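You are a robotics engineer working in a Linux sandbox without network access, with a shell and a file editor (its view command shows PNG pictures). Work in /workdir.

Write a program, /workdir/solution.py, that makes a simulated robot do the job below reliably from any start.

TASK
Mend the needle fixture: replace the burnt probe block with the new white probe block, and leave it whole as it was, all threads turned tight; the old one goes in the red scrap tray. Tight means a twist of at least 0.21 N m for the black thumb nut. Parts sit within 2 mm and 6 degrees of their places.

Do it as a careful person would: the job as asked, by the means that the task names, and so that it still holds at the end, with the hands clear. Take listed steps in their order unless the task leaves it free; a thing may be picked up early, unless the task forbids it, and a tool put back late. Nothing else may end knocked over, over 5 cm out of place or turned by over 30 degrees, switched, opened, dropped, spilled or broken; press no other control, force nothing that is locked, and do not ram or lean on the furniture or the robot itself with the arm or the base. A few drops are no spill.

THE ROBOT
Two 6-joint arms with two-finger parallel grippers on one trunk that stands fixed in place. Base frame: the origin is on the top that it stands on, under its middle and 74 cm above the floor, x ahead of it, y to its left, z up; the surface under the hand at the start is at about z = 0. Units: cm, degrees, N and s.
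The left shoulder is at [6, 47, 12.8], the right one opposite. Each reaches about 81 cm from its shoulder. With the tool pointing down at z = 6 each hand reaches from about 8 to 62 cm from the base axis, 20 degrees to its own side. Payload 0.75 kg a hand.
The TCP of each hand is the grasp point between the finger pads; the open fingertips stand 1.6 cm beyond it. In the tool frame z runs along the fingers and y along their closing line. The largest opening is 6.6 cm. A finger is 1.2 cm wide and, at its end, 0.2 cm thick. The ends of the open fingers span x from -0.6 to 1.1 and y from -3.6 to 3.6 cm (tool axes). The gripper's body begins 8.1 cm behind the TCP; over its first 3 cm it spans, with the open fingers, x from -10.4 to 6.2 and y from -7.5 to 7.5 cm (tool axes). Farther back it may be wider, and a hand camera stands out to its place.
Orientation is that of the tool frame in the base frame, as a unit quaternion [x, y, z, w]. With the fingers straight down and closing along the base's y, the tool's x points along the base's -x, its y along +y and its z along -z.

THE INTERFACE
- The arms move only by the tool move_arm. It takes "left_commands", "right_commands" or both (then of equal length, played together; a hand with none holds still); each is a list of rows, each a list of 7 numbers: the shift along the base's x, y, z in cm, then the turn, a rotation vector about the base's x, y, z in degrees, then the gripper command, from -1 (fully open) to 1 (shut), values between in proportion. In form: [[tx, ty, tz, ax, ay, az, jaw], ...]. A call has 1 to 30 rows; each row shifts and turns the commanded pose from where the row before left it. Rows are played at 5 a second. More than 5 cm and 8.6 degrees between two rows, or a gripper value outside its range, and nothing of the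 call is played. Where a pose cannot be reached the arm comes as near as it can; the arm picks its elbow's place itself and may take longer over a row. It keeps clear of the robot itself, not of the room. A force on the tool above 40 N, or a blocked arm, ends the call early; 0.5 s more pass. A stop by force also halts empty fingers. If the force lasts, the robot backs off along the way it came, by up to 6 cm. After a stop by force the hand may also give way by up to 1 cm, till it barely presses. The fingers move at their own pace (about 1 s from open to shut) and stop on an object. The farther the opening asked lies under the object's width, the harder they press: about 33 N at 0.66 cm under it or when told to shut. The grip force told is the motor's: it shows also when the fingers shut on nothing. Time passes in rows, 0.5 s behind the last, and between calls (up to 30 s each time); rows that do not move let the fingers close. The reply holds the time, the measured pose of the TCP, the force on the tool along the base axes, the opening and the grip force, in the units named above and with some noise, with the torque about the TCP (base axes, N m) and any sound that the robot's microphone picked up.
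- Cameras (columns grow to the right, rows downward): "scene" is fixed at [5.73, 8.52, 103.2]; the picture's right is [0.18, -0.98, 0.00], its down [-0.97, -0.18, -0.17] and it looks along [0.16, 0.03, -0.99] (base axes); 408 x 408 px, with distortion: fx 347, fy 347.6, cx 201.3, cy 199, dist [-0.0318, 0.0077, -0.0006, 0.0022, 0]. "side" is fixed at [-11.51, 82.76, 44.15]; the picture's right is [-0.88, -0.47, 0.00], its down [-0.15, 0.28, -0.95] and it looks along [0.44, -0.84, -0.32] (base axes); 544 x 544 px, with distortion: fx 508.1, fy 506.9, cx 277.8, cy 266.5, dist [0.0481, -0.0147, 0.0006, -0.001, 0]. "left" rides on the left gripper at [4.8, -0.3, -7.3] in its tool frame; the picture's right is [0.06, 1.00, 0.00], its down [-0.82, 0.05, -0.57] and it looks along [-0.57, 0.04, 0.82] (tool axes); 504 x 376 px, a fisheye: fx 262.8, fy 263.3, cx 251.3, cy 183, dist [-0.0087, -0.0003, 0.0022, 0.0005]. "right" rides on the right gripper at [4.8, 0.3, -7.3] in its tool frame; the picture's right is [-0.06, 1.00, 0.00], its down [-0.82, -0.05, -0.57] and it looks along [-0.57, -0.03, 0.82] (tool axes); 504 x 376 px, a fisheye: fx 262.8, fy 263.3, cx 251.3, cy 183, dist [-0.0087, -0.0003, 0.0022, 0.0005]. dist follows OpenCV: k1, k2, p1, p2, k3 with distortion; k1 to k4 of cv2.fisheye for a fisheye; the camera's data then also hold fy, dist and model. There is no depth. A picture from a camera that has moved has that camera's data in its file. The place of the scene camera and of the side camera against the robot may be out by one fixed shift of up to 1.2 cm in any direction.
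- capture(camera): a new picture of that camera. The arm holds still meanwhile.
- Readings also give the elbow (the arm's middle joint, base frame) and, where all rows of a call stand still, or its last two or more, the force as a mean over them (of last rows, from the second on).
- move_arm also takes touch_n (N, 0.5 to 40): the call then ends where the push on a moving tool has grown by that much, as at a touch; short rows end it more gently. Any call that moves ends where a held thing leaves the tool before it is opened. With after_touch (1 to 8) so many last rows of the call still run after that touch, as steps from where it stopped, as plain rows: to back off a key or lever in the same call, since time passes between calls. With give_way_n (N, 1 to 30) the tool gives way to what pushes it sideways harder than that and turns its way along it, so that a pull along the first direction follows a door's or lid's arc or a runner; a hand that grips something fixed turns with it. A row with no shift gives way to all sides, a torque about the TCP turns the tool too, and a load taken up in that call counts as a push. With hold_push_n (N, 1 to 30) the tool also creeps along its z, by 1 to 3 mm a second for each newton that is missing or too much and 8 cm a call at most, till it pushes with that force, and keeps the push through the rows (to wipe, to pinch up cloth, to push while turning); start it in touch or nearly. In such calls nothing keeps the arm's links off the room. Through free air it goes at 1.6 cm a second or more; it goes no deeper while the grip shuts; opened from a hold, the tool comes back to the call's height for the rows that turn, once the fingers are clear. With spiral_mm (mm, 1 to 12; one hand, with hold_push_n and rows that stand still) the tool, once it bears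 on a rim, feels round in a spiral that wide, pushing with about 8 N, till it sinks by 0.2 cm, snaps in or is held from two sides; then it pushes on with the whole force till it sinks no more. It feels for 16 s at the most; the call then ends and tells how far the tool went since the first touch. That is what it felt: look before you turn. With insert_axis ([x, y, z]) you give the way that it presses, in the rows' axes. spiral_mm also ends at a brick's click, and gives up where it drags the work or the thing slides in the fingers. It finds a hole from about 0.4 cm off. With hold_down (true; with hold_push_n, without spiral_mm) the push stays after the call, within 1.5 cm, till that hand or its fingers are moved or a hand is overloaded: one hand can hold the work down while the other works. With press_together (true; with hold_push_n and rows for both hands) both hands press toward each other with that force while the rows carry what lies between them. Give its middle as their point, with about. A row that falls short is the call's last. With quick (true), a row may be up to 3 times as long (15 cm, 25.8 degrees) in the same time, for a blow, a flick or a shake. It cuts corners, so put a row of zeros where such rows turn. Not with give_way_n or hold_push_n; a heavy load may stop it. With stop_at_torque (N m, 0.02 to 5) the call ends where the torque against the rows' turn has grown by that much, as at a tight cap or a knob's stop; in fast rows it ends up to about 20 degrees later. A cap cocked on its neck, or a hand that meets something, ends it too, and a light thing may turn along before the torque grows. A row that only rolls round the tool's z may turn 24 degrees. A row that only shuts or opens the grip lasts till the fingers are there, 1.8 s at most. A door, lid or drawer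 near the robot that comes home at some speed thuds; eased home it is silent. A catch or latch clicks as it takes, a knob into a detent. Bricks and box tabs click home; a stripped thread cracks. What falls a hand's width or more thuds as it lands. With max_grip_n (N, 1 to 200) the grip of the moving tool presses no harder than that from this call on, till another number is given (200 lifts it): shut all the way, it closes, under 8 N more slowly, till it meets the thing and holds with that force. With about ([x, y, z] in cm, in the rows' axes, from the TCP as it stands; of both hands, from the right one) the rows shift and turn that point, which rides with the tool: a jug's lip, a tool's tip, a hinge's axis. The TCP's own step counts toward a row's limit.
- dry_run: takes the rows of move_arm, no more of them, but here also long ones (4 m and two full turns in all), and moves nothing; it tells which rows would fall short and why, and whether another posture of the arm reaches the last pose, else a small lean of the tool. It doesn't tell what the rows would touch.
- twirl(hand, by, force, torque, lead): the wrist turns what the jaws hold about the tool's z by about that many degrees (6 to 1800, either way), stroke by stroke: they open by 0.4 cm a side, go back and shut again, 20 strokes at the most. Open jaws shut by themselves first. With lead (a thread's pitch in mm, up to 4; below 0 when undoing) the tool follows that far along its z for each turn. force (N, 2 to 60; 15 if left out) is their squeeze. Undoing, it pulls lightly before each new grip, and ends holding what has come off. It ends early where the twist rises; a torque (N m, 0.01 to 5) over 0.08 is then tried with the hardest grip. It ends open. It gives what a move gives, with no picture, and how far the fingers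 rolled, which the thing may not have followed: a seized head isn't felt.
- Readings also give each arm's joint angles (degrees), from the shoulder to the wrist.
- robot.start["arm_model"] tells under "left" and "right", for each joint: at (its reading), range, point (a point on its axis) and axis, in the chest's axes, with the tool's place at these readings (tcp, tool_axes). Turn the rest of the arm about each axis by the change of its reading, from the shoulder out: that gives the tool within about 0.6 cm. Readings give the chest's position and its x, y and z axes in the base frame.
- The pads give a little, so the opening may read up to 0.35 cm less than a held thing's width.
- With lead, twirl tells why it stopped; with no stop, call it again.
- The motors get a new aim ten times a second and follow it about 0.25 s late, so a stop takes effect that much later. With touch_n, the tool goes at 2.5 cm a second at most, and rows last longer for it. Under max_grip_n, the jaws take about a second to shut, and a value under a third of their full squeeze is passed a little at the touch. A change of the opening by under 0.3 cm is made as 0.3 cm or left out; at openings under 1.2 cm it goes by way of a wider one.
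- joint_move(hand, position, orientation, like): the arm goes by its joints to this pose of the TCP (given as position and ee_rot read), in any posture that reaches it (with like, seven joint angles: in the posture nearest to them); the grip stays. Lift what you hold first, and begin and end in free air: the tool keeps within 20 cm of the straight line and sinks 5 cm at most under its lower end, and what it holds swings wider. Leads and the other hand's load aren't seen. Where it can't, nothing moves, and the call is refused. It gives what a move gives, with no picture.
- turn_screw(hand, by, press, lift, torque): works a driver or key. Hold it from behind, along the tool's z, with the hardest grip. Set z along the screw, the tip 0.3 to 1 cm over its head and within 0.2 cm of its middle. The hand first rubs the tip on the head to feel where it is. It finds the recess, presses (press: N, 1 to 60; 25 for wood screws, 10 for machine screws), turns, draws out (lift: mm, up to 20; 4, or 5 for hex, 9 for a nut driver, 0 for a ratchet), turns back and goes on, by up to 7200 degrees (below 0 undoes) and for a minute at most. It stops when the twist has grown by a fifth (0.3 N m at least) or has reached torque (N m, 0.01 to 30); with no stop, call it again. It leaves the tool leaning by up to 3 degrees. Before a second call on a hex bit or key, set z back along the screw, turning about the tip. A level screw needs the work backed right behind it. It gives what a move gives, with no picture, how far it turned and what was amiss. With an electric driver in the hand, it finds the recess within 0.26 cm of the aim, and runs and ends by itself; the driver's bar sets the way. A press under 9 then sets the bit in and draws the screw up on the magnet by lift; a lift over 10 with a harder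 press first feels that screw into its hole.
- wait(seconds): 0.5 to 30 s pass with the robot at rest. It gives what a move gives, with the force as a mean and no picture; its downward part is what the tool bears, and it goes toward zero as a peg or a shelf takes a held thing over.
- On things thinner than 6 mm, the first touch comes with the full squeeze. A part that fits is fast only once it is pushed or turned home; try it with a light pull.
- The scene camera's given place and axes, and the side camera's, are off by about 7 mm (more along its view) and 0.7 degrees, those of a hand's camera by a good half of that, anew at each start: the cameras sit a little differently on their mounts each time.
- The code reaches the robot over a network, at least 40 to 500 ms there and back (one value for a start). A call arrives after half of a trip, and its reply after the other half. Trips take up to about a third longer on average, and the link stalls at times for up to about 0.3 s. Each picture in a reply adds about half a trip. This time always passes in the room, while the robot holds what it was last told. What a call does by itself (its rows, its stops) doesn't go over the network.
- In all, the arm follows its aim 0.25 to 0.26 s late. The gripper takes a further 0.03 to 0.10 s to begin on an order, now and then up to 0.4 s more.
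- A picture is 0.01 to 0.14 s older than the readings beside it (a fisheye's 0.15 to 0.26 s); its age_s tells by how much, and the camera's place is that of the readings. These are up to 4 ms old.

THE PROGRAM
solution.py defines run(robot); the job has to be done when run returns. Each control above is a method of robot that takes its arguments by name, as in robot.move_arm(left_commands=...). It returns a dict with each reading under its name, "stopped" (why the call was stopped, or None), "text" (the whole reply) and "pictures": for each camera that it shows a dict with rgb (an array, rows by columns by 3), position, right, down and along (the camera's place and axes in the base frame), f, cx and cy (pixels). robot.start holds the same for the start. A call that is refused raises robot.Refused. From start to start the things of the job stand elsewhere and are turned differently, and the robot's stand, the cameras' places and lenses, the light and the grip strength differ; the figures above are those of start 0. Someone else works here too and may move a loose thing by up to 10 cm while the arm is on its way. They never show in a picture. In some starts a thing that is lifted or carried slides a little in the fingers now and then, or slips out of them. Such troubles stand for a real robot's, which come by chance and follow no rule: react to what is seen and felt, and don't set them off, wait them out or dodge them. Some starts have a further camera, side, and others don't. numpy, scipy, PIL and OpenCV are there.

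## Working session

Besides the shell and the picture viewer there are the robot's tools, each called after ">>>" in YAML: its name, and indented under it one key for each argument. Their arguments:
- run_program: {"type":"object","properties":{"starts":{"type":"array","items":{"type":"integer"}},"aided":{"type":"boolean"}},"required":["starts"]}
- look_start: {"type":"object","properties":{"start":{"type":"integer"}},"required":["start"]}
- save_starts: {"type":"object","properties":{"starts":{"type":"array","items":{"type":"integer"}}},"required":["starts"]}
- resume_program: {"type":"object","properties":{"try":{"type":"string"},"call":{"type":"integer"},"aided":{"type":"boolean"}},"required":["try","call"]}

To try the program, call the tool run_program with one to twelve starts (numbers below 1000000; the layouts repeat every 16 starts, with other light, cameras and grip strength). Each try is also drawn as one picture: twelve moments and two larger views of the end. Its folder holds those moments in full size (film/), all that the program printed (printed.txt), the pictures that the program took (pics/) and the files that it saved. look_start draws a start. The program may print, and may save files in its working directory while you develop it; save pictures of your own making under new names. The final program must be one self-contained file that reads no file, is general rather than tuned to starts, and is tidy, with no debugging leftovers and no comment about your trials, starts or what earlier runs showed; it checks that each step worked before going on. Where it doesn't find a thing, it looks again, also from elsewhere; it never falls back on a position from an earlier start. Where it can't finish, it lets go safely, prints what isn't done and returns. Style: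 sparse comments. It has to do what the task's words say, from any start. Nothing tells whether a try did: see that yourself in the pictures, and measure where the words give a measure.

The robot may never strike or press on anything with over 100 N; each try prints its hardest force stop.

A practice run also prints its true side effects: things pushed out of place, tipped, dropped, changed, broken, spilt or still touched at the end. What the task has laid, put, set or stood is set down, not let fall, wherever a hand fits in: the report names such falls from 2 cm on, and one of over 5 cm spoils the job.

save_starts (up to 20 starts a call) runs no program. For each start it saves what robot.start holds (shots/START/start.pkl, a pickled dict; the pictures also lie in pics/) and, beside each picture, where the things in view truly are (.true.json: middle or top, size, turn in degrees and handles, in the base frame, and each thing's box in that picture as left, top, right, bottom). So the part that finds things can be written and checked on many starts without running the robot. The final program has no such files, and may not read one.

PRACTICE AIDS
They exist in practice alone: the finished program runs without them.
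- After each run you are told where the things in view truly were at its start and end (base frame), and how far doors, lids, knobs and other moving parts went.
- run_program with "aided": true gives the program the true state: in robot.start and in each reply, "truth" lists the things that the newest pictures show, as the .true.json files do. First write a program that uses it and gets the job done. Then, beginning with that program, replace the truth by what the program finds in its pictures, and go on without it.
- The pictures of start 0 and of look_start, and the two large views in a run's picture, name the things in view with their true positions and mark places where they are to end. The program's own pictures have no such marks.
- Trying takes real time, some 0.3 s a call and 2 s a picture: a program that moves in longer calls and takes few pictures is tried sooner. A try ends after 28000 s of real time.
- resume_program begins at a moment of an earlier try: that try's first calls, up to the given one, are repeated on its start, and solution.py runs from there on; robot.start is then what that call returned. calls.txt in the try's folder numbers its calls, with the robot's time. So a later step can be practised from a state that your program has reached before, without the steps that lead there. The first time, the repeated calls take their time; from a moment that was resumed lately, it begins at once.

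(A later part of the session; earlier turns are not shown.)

View /workdir/tmp/side0.png

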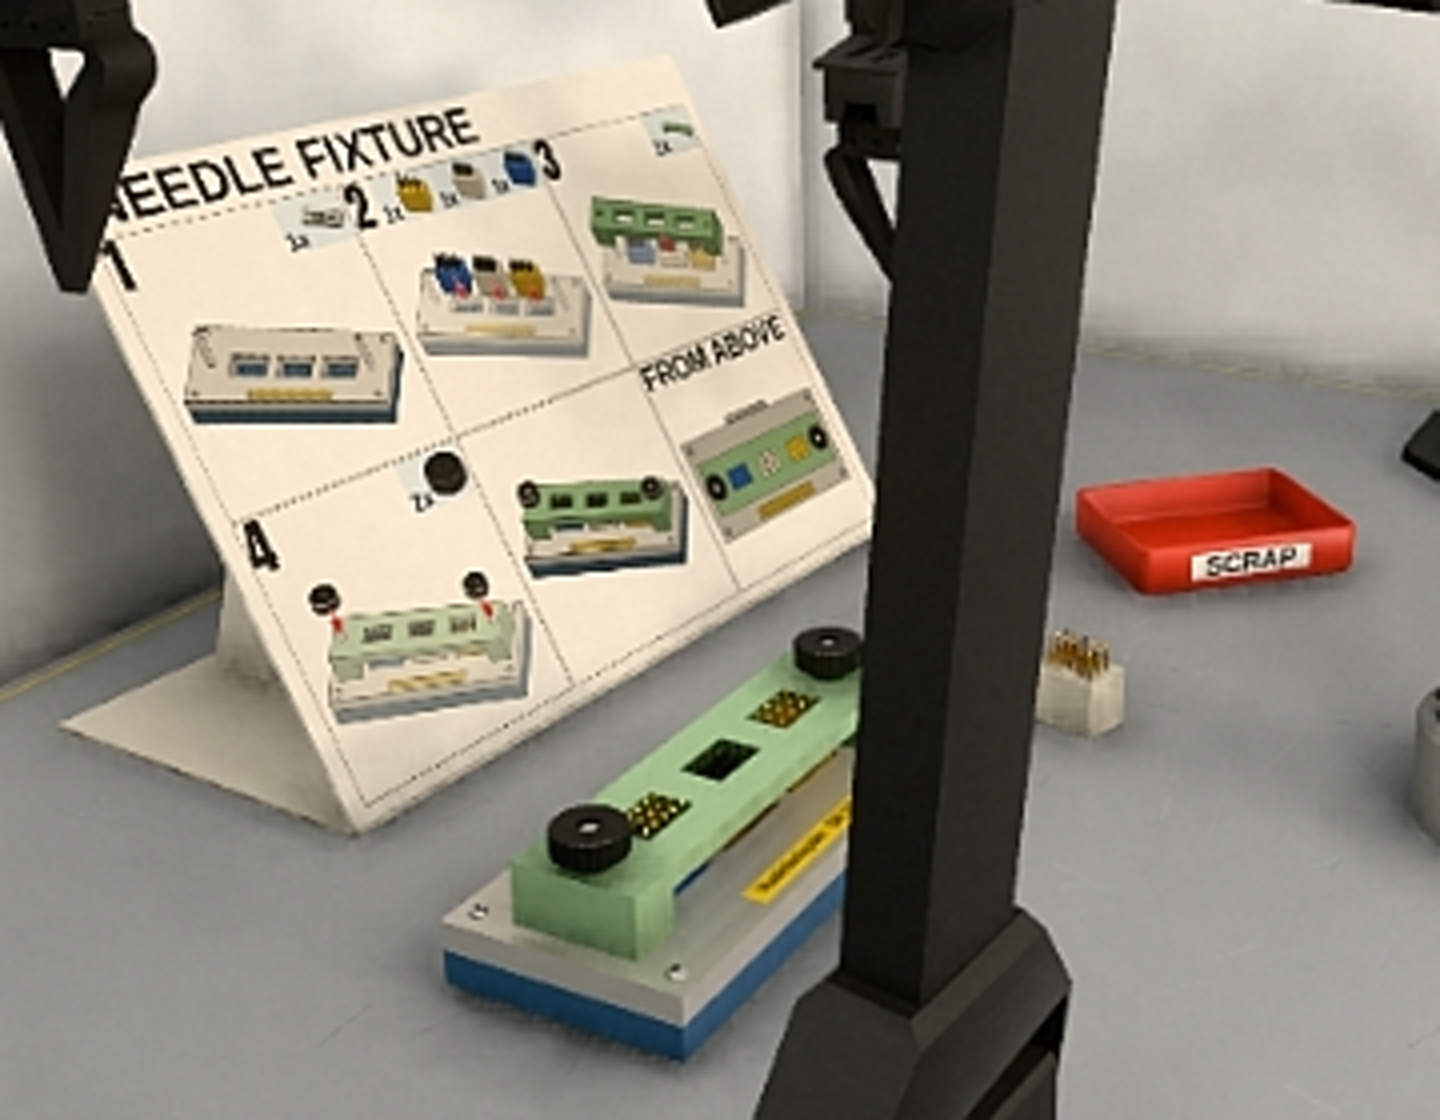

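View /workdir/tmp/right0.png

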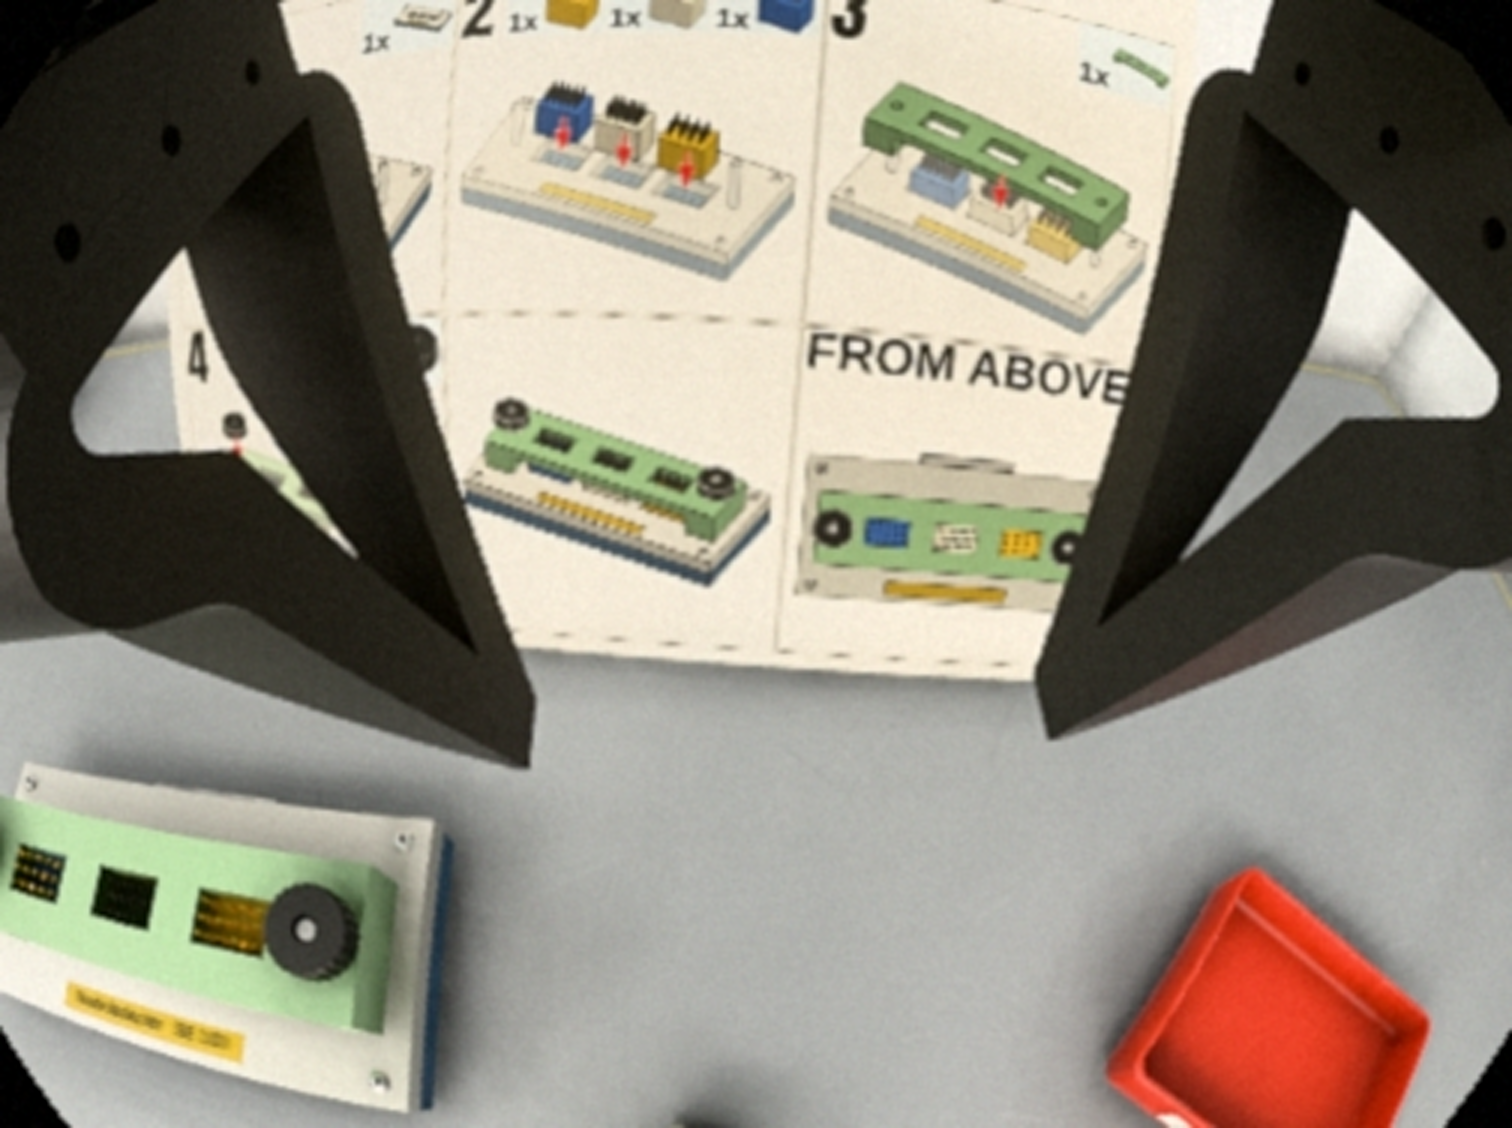

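View /workdir/tmp/scenes0.png

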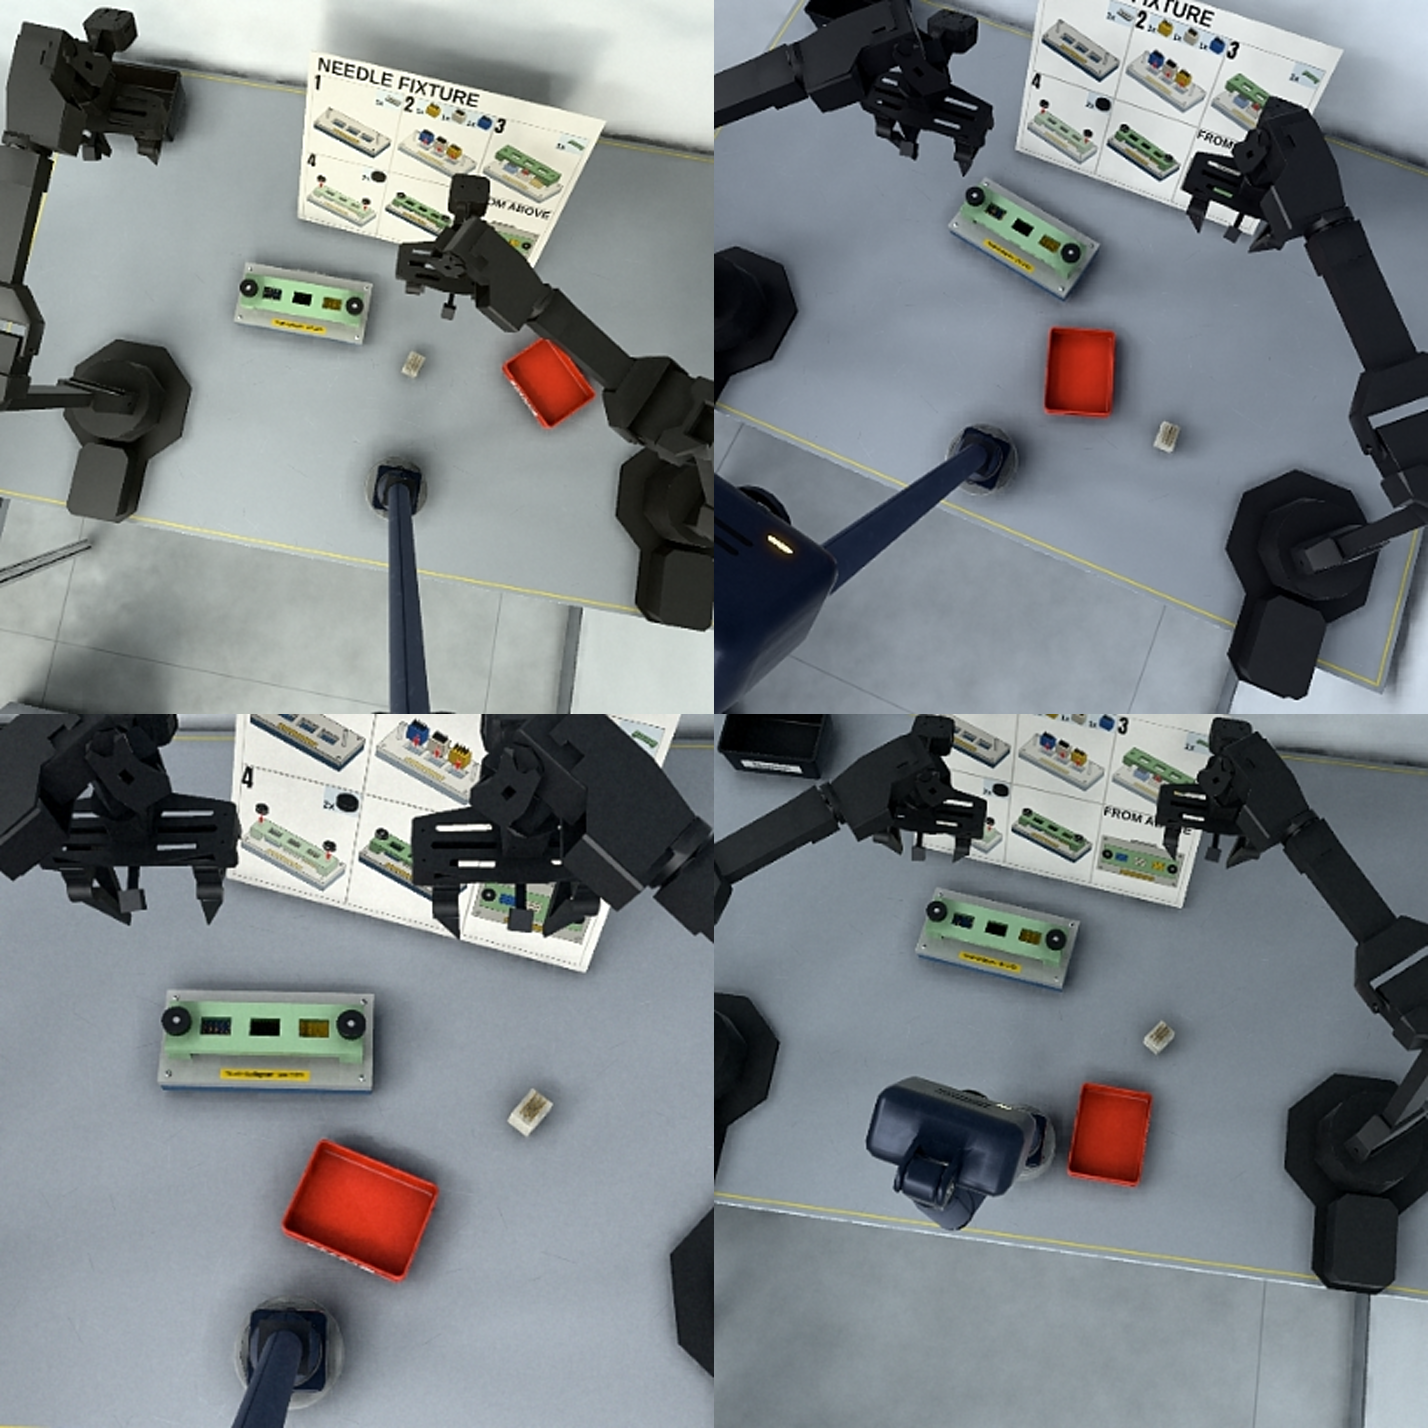

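View /workdir/tmp/scenes1.png

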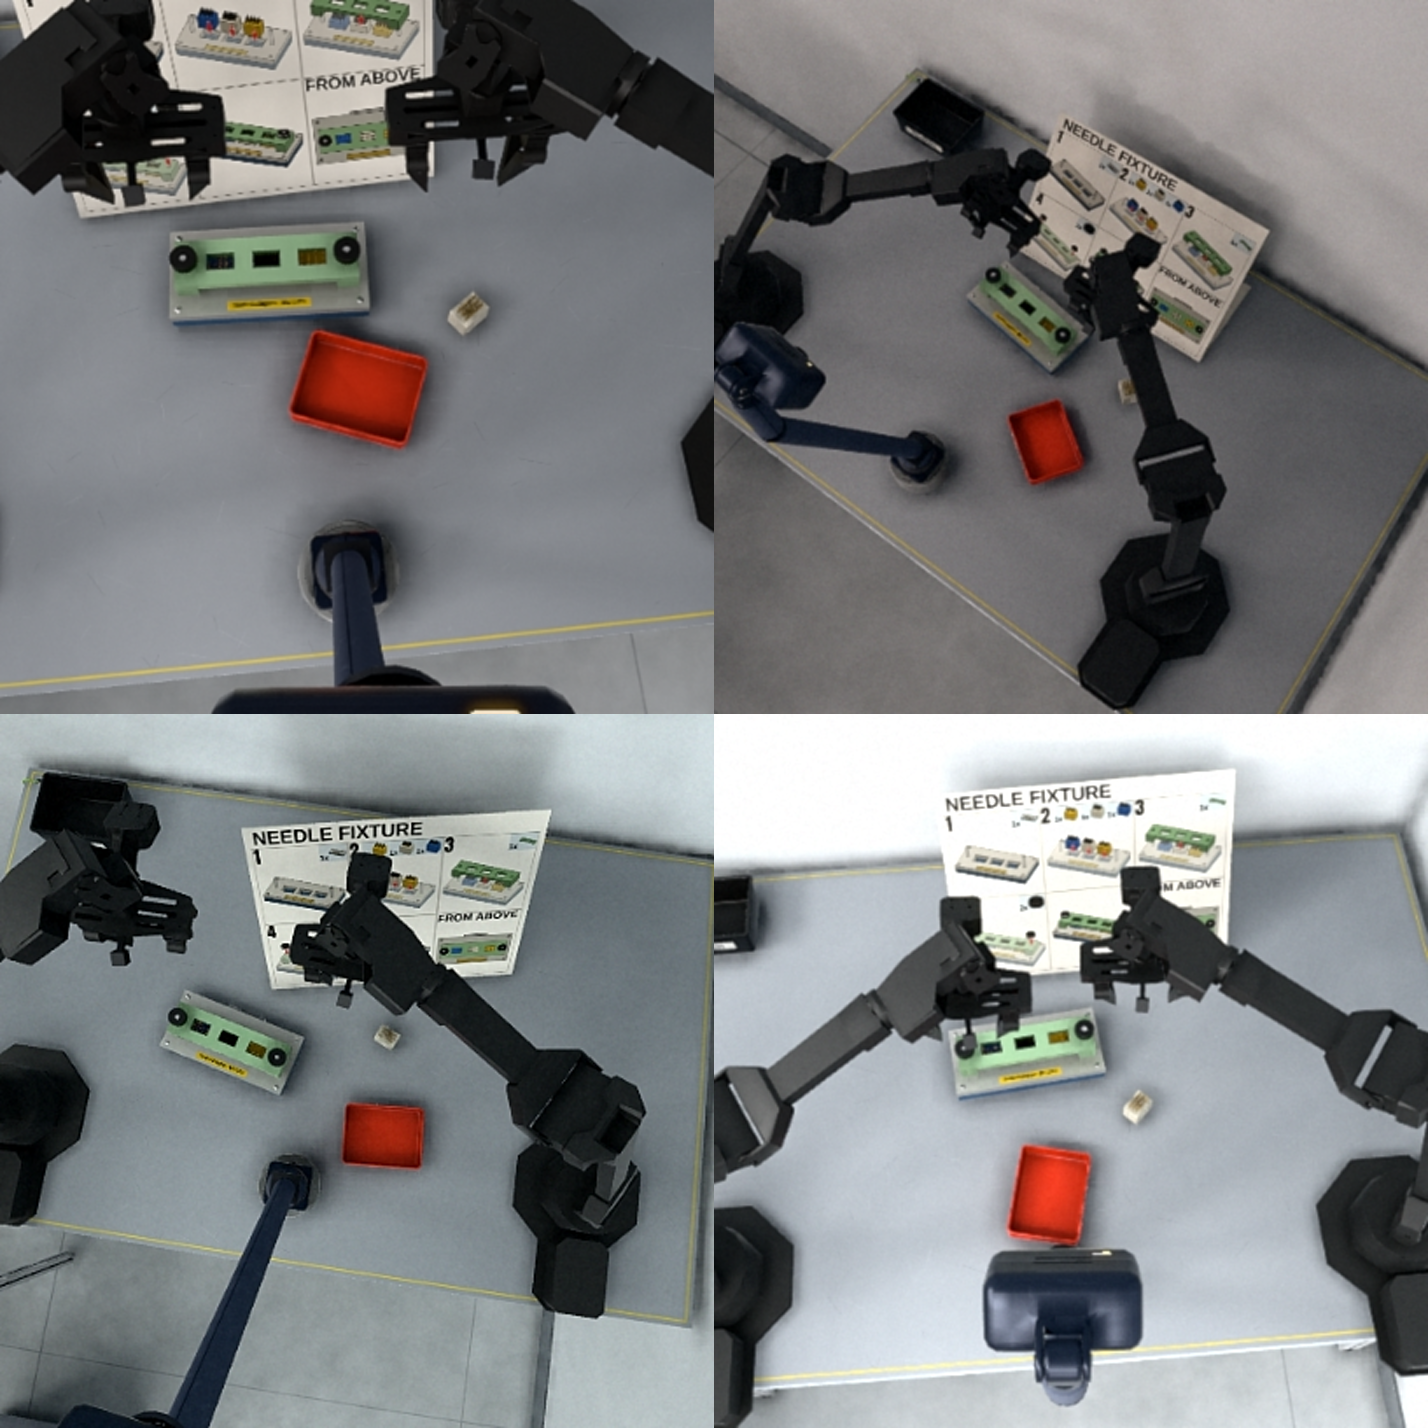

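View /workdir/tmp/scenes2.png

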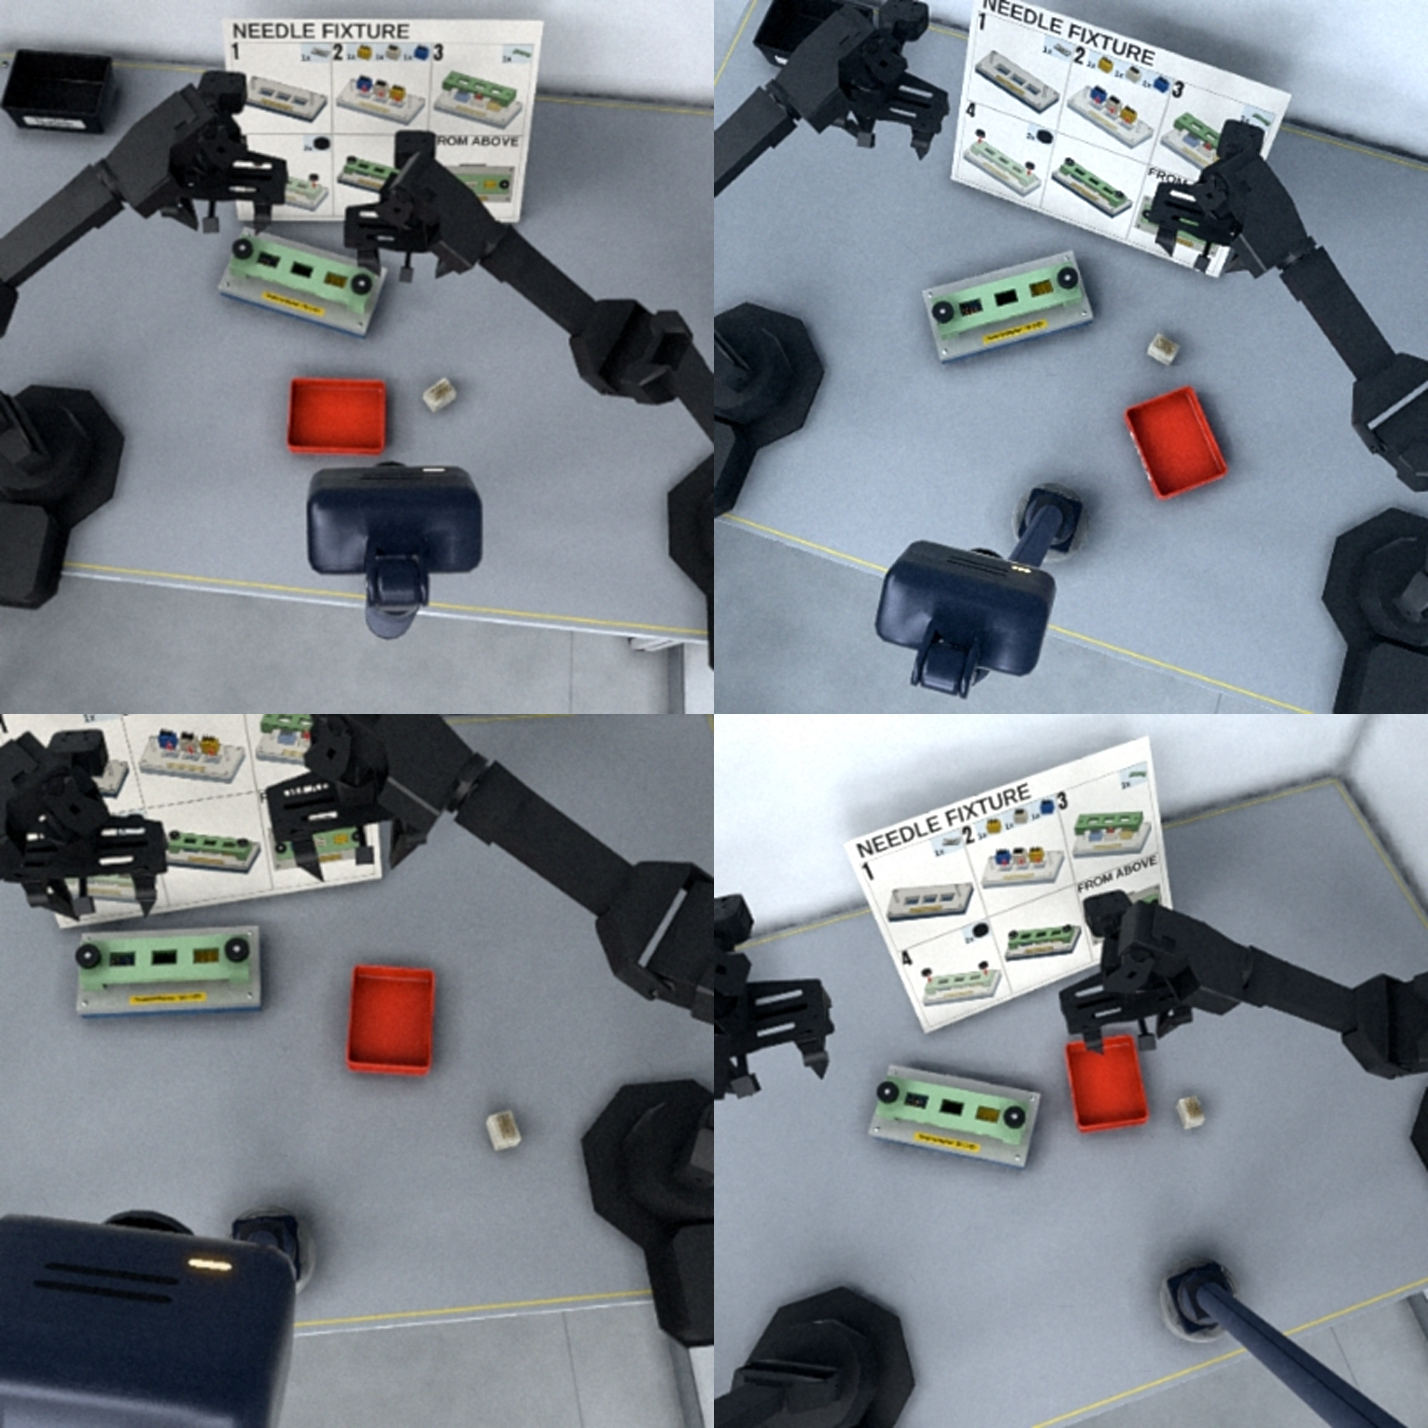

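View /workdir/tmp/scenes3.png

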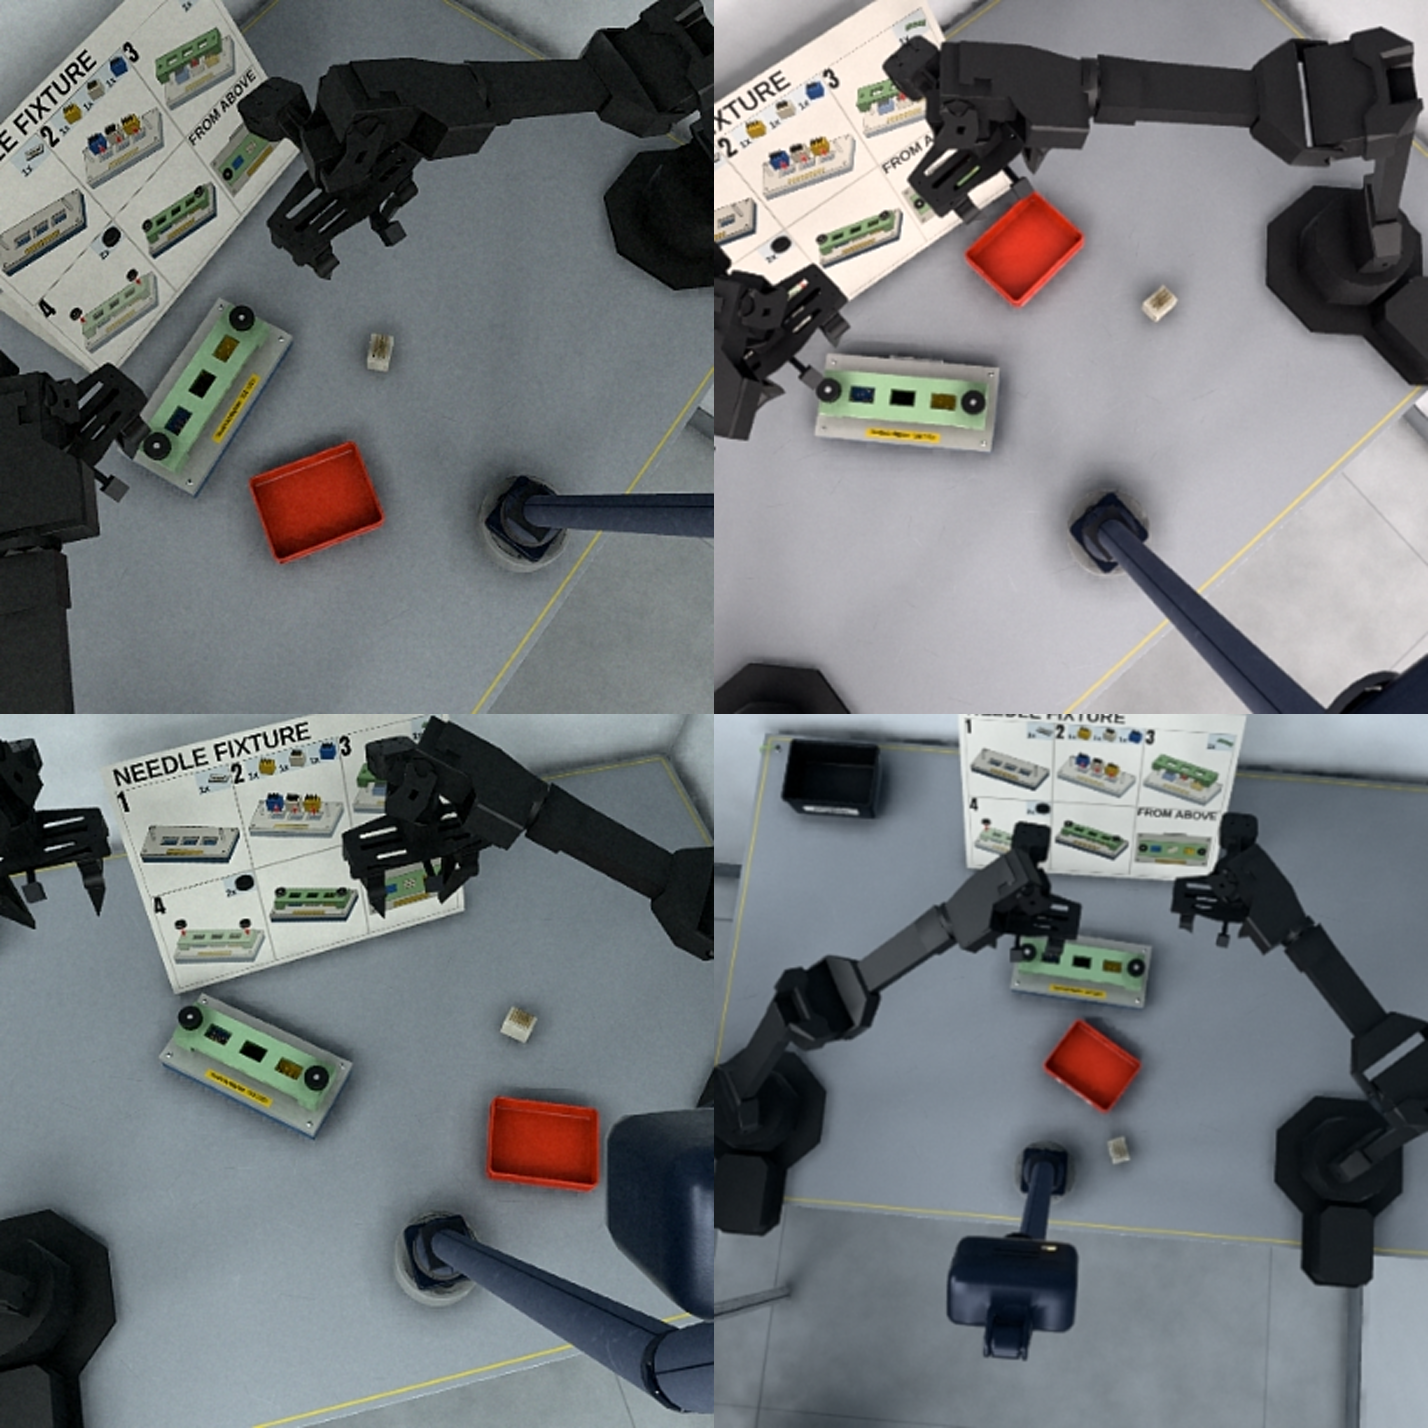

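```bash
cd /workdir; mkdir -p dev; cat > dev/base.py <<'EOF'
import pickle, time
import numpy as np
from scipy.spatial.transform import Rotation as Rot

class Log:
    def __init__(s, robot):
        s.r = robot; s.start = robot.start; s.Refused = robot.Refused; s.log = [('start', {}, robot.start)]; s.last = robot.start
    def __getattr__(s, name):
        def f(**k):
            try:
                out = getattr(s.r, name)(**k)
            except s.Refused as e:
                print('REFUSED', name, e); raise
            s.log.append((name, k, out))
            if 'left_position' in out: s.last = out
            return out
        return f
    def save(s):
        pickle.dump(s.log, open('log.pkl', 'wb'))

def down(yaw):
    return Rot.from_euler('z', yaw, degrees=True) * Rot.from_quat([0, 1, 0, 0])

class Arm:
    def __init__(s, r, hand):
        s.r = r; s.h = hand; s.p, s.R = s.pose(); s.jaw = -1
    def pose(s):
        return np.array(s.r.last[s.h + '_position']), Rot.from_quat(s.r.last[s.h + '_ee_rot'])
    def go(s, p, R=None, step=3.0, extra=0, **k):
        R = s.R if R is None else R
        d = np.array(p) - s.p; w = (R * s.R.inv()).as_rotvec(degrees=True)
        n = max(1, int(np.ceil(max(np.linalg.norm(d) / step, np.linalg.norm(w) / 8))))
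        rows = [[*(d / n), *(w / n), s.jaw]] * n + [[0] * 6 + [s.jaw]] * extra
        o = s.r.move_arm(**{s.h + '_commands': [[float(v) for v in r] for r in rows]}, **k)
        s.p, s.R = np.array(p, float), R
        q, Q = s.pose()
        print(s.h, 't', o['time_s'], 'cmd', np.round(s.p, 2), 'err', np.round(q - s.p, 2), np.round((Q * R.inv()).as_rotvec(degrees=True), 1), 'F', o[s.h + '_contact_force'], o[s.h + '_ft_torque'], 'w', o[s.h + '_width'], o['stopped'], list(o.get('pictures', {})))
        return o
def thing(o, name):
    return [t for t in o['truth'] if t['name'] == name and 'centre' in t]
EOF
cat > dev/e1.py <<'EOF'
def run(robot):
    r = Log(robot)
    try:
        print([a for a in dir(robot) if not a.startswith('_')])
        T = robot.start['truth']
        print(type(T), T if not isinstance(T, list) else T[0])
        c = np.array([31.3, 3.8, 0])
        L, Rr = Arm(r, 'left'), Arm(r, 'right')
        o = L.go([25, 35, 25], down(-45)); print(o['text'])
        o = Rr.go([31.3, -2, 22], down(90))
        o = r.capture(camera='right'); print(o['text'], list(o))
        for z in (17, 13, 10.5):
            Rr.go([31.3, 3.8, z]); r.capture(camera='right')
        Rr.go([31.3, -5, 10.5]); r.capture(camera='right')
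        for j in (-0.5, 0, 0.5, 1, -1):
            Rr.jaw = j; Rr.go(Rr.p, extra=3); r.capture(camera='right')
        for d in ([.1, 0, 0],) * 6 + ([-.1, 0, 0],) * 8 + ([0, 0, .1],) * 6+ ([0, 0, -.1],) * 6:
            Rr.go(Rr.p + d)
        r.capture(camera='side'); r.capture(camera='scene')
        Rr.go([24.2, -23.4, 12]); Rr.go([24.2, -23.4, 7], down(140)); r.capture(camera='right')
        Rr.go([24.2, -23.4, 7], down(50)); r.capture(camera='right')
        L.go([31.3, 3.8, 17], down(-90)); r.capture(camera='left')
        L.go([31.3, 3.8, 11], down(-90)); r.capture(camera='left')
        for j in (-0.5, 0, 0.5, 1, -1):
            L.jaw = j; L.go(L.p, extra=3); r.capture(camera='left')
        o = r.dry_run(left_commands=[[0, 0, 0, 0, 0, 90, -1]]); print(o)
        o = r.wait(seconds=1); print(o['text'])
    finally:
        r.save()
EOF
cat dev/base.py dev/e1.py > solution.py
```

```text
(no output)
```

>>> run_program:
  starts: [2]
  aided: true

```text
start 2: the program ran to its end; ended at 64 s after 70 calls; force stops 0; side effects: none; picture: runs/002_start2/film.png
truly, at the start (base frame, cm): needle fixture middle [31.6, 3.8, 3.5], turned -90.0 degrees; blue probe block middle [31.3, 8.8, 3.9], turned -90.0 degrees; white probe block middle [24.2, -23.4, 2.1], turned 140.0 degrees; yellow probe block middle [31.3, -1.2, 3.9], turned -90.0 degrees; green guide plate middle [31.3, 3.8, 4.3], turned -90.0 degrees; black thumb nut middle [31.3, 12.6, 6.4], turned -90.0 degrees; black thumb nut middle [31.3, -5.0, 6.4], turned -90.0 degrees; burnt probe block middle [31.3, 3.8, 3.9], turned -90.0 degrees; red scrap tray top [13.7, -6.3, 0.4], turned -112.0 degrees; fixture leaflet middle [55.7, -12.8, 13.3], turned -106.0 degrees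; red scrap tray middle [13.7, -6.3, 1.4], turned -112.0 degrees
truly, at the end (base frame, cm): needle fixture middle [31.6, 3.8, 3.5], turned -90.0 degrees; blue probe block middle [31.3, 8.8, 3.9], turned -90.0 degrees; white probe block middle [24.2, -23.4, 2.1], turned 140.0 degrees; yellow probe block middle [31.3, -1.2, 3.9], turned -90.0 degrees; green guide plate middle [31.3, 3.8, 4.3], turned -90.0 degrees; black thumb nut middle [31.3, 12.6, 6.4], turned -90.0 degrees; black thumb nut middle [31.3, -5.0, 6.4], turned -90.0 degrees; burnt probe block middle [31.3, 3.8, 3.9], turned -90.0 degrees; red scrap tray top [13.7, -6.3, 0.4], turned -112.0 degrees; red scrap tray middle [13.7, -6.3, 1.4], turned -112.0 degrees; fixture leaflet middle [55.7, -12.8, 13.3], turned -106.0 degrees
[-1.3, 1.8, 0.8] [-0.02, -0.03, -0.03] w 0.0 None []
left t 62.4 cmd [31.3  3.8 11. ] err [-0.17  0.24  0.34] [-0.1  1.2  0.2] F [1.1, -1.5, 0.7] [0.07, 0.07, 0.0] w 6.6 None []
{'stopped': None, 'text': 'every row is in reach', 'every row is in reach': '', 'truth': [{'name': 'needle fixture', 'centre': [31.6, 3.8, 3.5], 'size': [22.0, 11.1, 7.0], 'yaw': -90.0, 'tilt': 0, 'foot_top_z': [0.0, 7.0]}, {'name': 'blue probe block', 'centre': [31.3, 8.8, 3.9], 'size': [3.6, 2.6, 4.1], 'yaw': -90.0, 'tilt': 0, 'foot_top_z': [1.8, 5.9]}, {'name': 'white probe block', 'centre': [24.2, -23.4, 2.1], 'size': [3.6, 2.6, 4.1], 'yaw': 140.0, 'tilt': 0, 'foot_top_z': [0.0, 4.1]}, {'name': 'yellow probe block', 'centre': [31.3, -1.2, 3.9], 'size': [3.6, 2.6, 4.1], 'yaw': -90.0, 'tilt': 0, 'foot_top_z': [1.8, 5.9]}, {'name': 'green guide plate', 'centre': [31.3, 3.8, 4.3], 'size': [20.0, 5.4, 2.6], 'yaw': -90.0, 'tilt': 0, 'foot_top_z': [3.0, 5.6]}, {'name': 'black thumb nut', 'centre': [31.3,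 12.6, 6.4], 'size': [3.0, 3.0, 1.6], 'yaw': -90.0, 'tilt': 0, 'foot_top_z': [5.6, 7.2]}, {'name': 'black thumb nut', 'centre': [31.3, -5.0, 6.4], 'size': [3.0, 3.0, 1.6], 'yaw': -90.0, 'tilt': 0, 'foot_top_z': [5.6, 7.2]}, {'name': 'burnt probe block', 'centre': [31.3, 3.8, 3.9], 'size': [3.6, 2.6, 4.1], 'yaw': -90.0, 'tilt': 0, 'foot_top_z': [1.8, 5.9]}, {'name': 'red scrap tray', 'top': [13.7, -6.3, 0.4], 'size': [12.0, 9.0], 'yaw': -112.0}, {'name': 'red scrap tray', 'centre': [13.7, -6.3, 1.4], 'size': [13.0, 10.0, 2.8], 'yaw': -112.0, 'tilt': 0, 'foot_top_z': [0.0, 2.8]}, {'name': 'fixture leaflet', 'centre': [55.7, -12.8, 13.3], 'size': [42.0, 19.3, 26.5], 'yaw': -106.0, 'tilt': 0, 'foot_top_z': [0.0, 26.5]}], 'pictures': {}}
time_s: 64.2
left_position: [31.12, 4.05, 11.29]
left_ee_rot: [0.706, 0.708, -0.007, -0.007]
left_contact_force: [0.9, -1.3, 1.5]
left_mean force: [0.77, -1.13, 1.19]
left_ft_torque: [0.1, 0.06, -0.03]
left_width: 6.6
left_gripper_force: 0.1
left_joint angles: [59.2, 30.4, 0.0, 68.1, 1.1, 82.2, -30.8]
left_elbow: [16.4, 29.59, 35.7]
right_position: [23.9, -26.44, 9.27]
right_ee_rot: [-0.426, 0.905, 0.006, -0.006]
right_contact_force: [1.4, 1.1, -0.4]
right_mean force: [1.08, 1.26, -0.44]
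right_ft_torque: [-0.02, 0.08, 0.04]
right_width: 6.6
right_gripper_force: 0.0
right_joint angles: [48.3, -9.5, 0.0, 127.6, 1.0, 62.4, -2.6]
right_elbow: [6.6, -46.3, 43.41]
chest position: [-0.0, -0.0, 12.78]
chest axes: [[1.0, 0.0, 0.0], [0.0, 1.0, 0.0], [0.0, 0.0, 1.0]]
```

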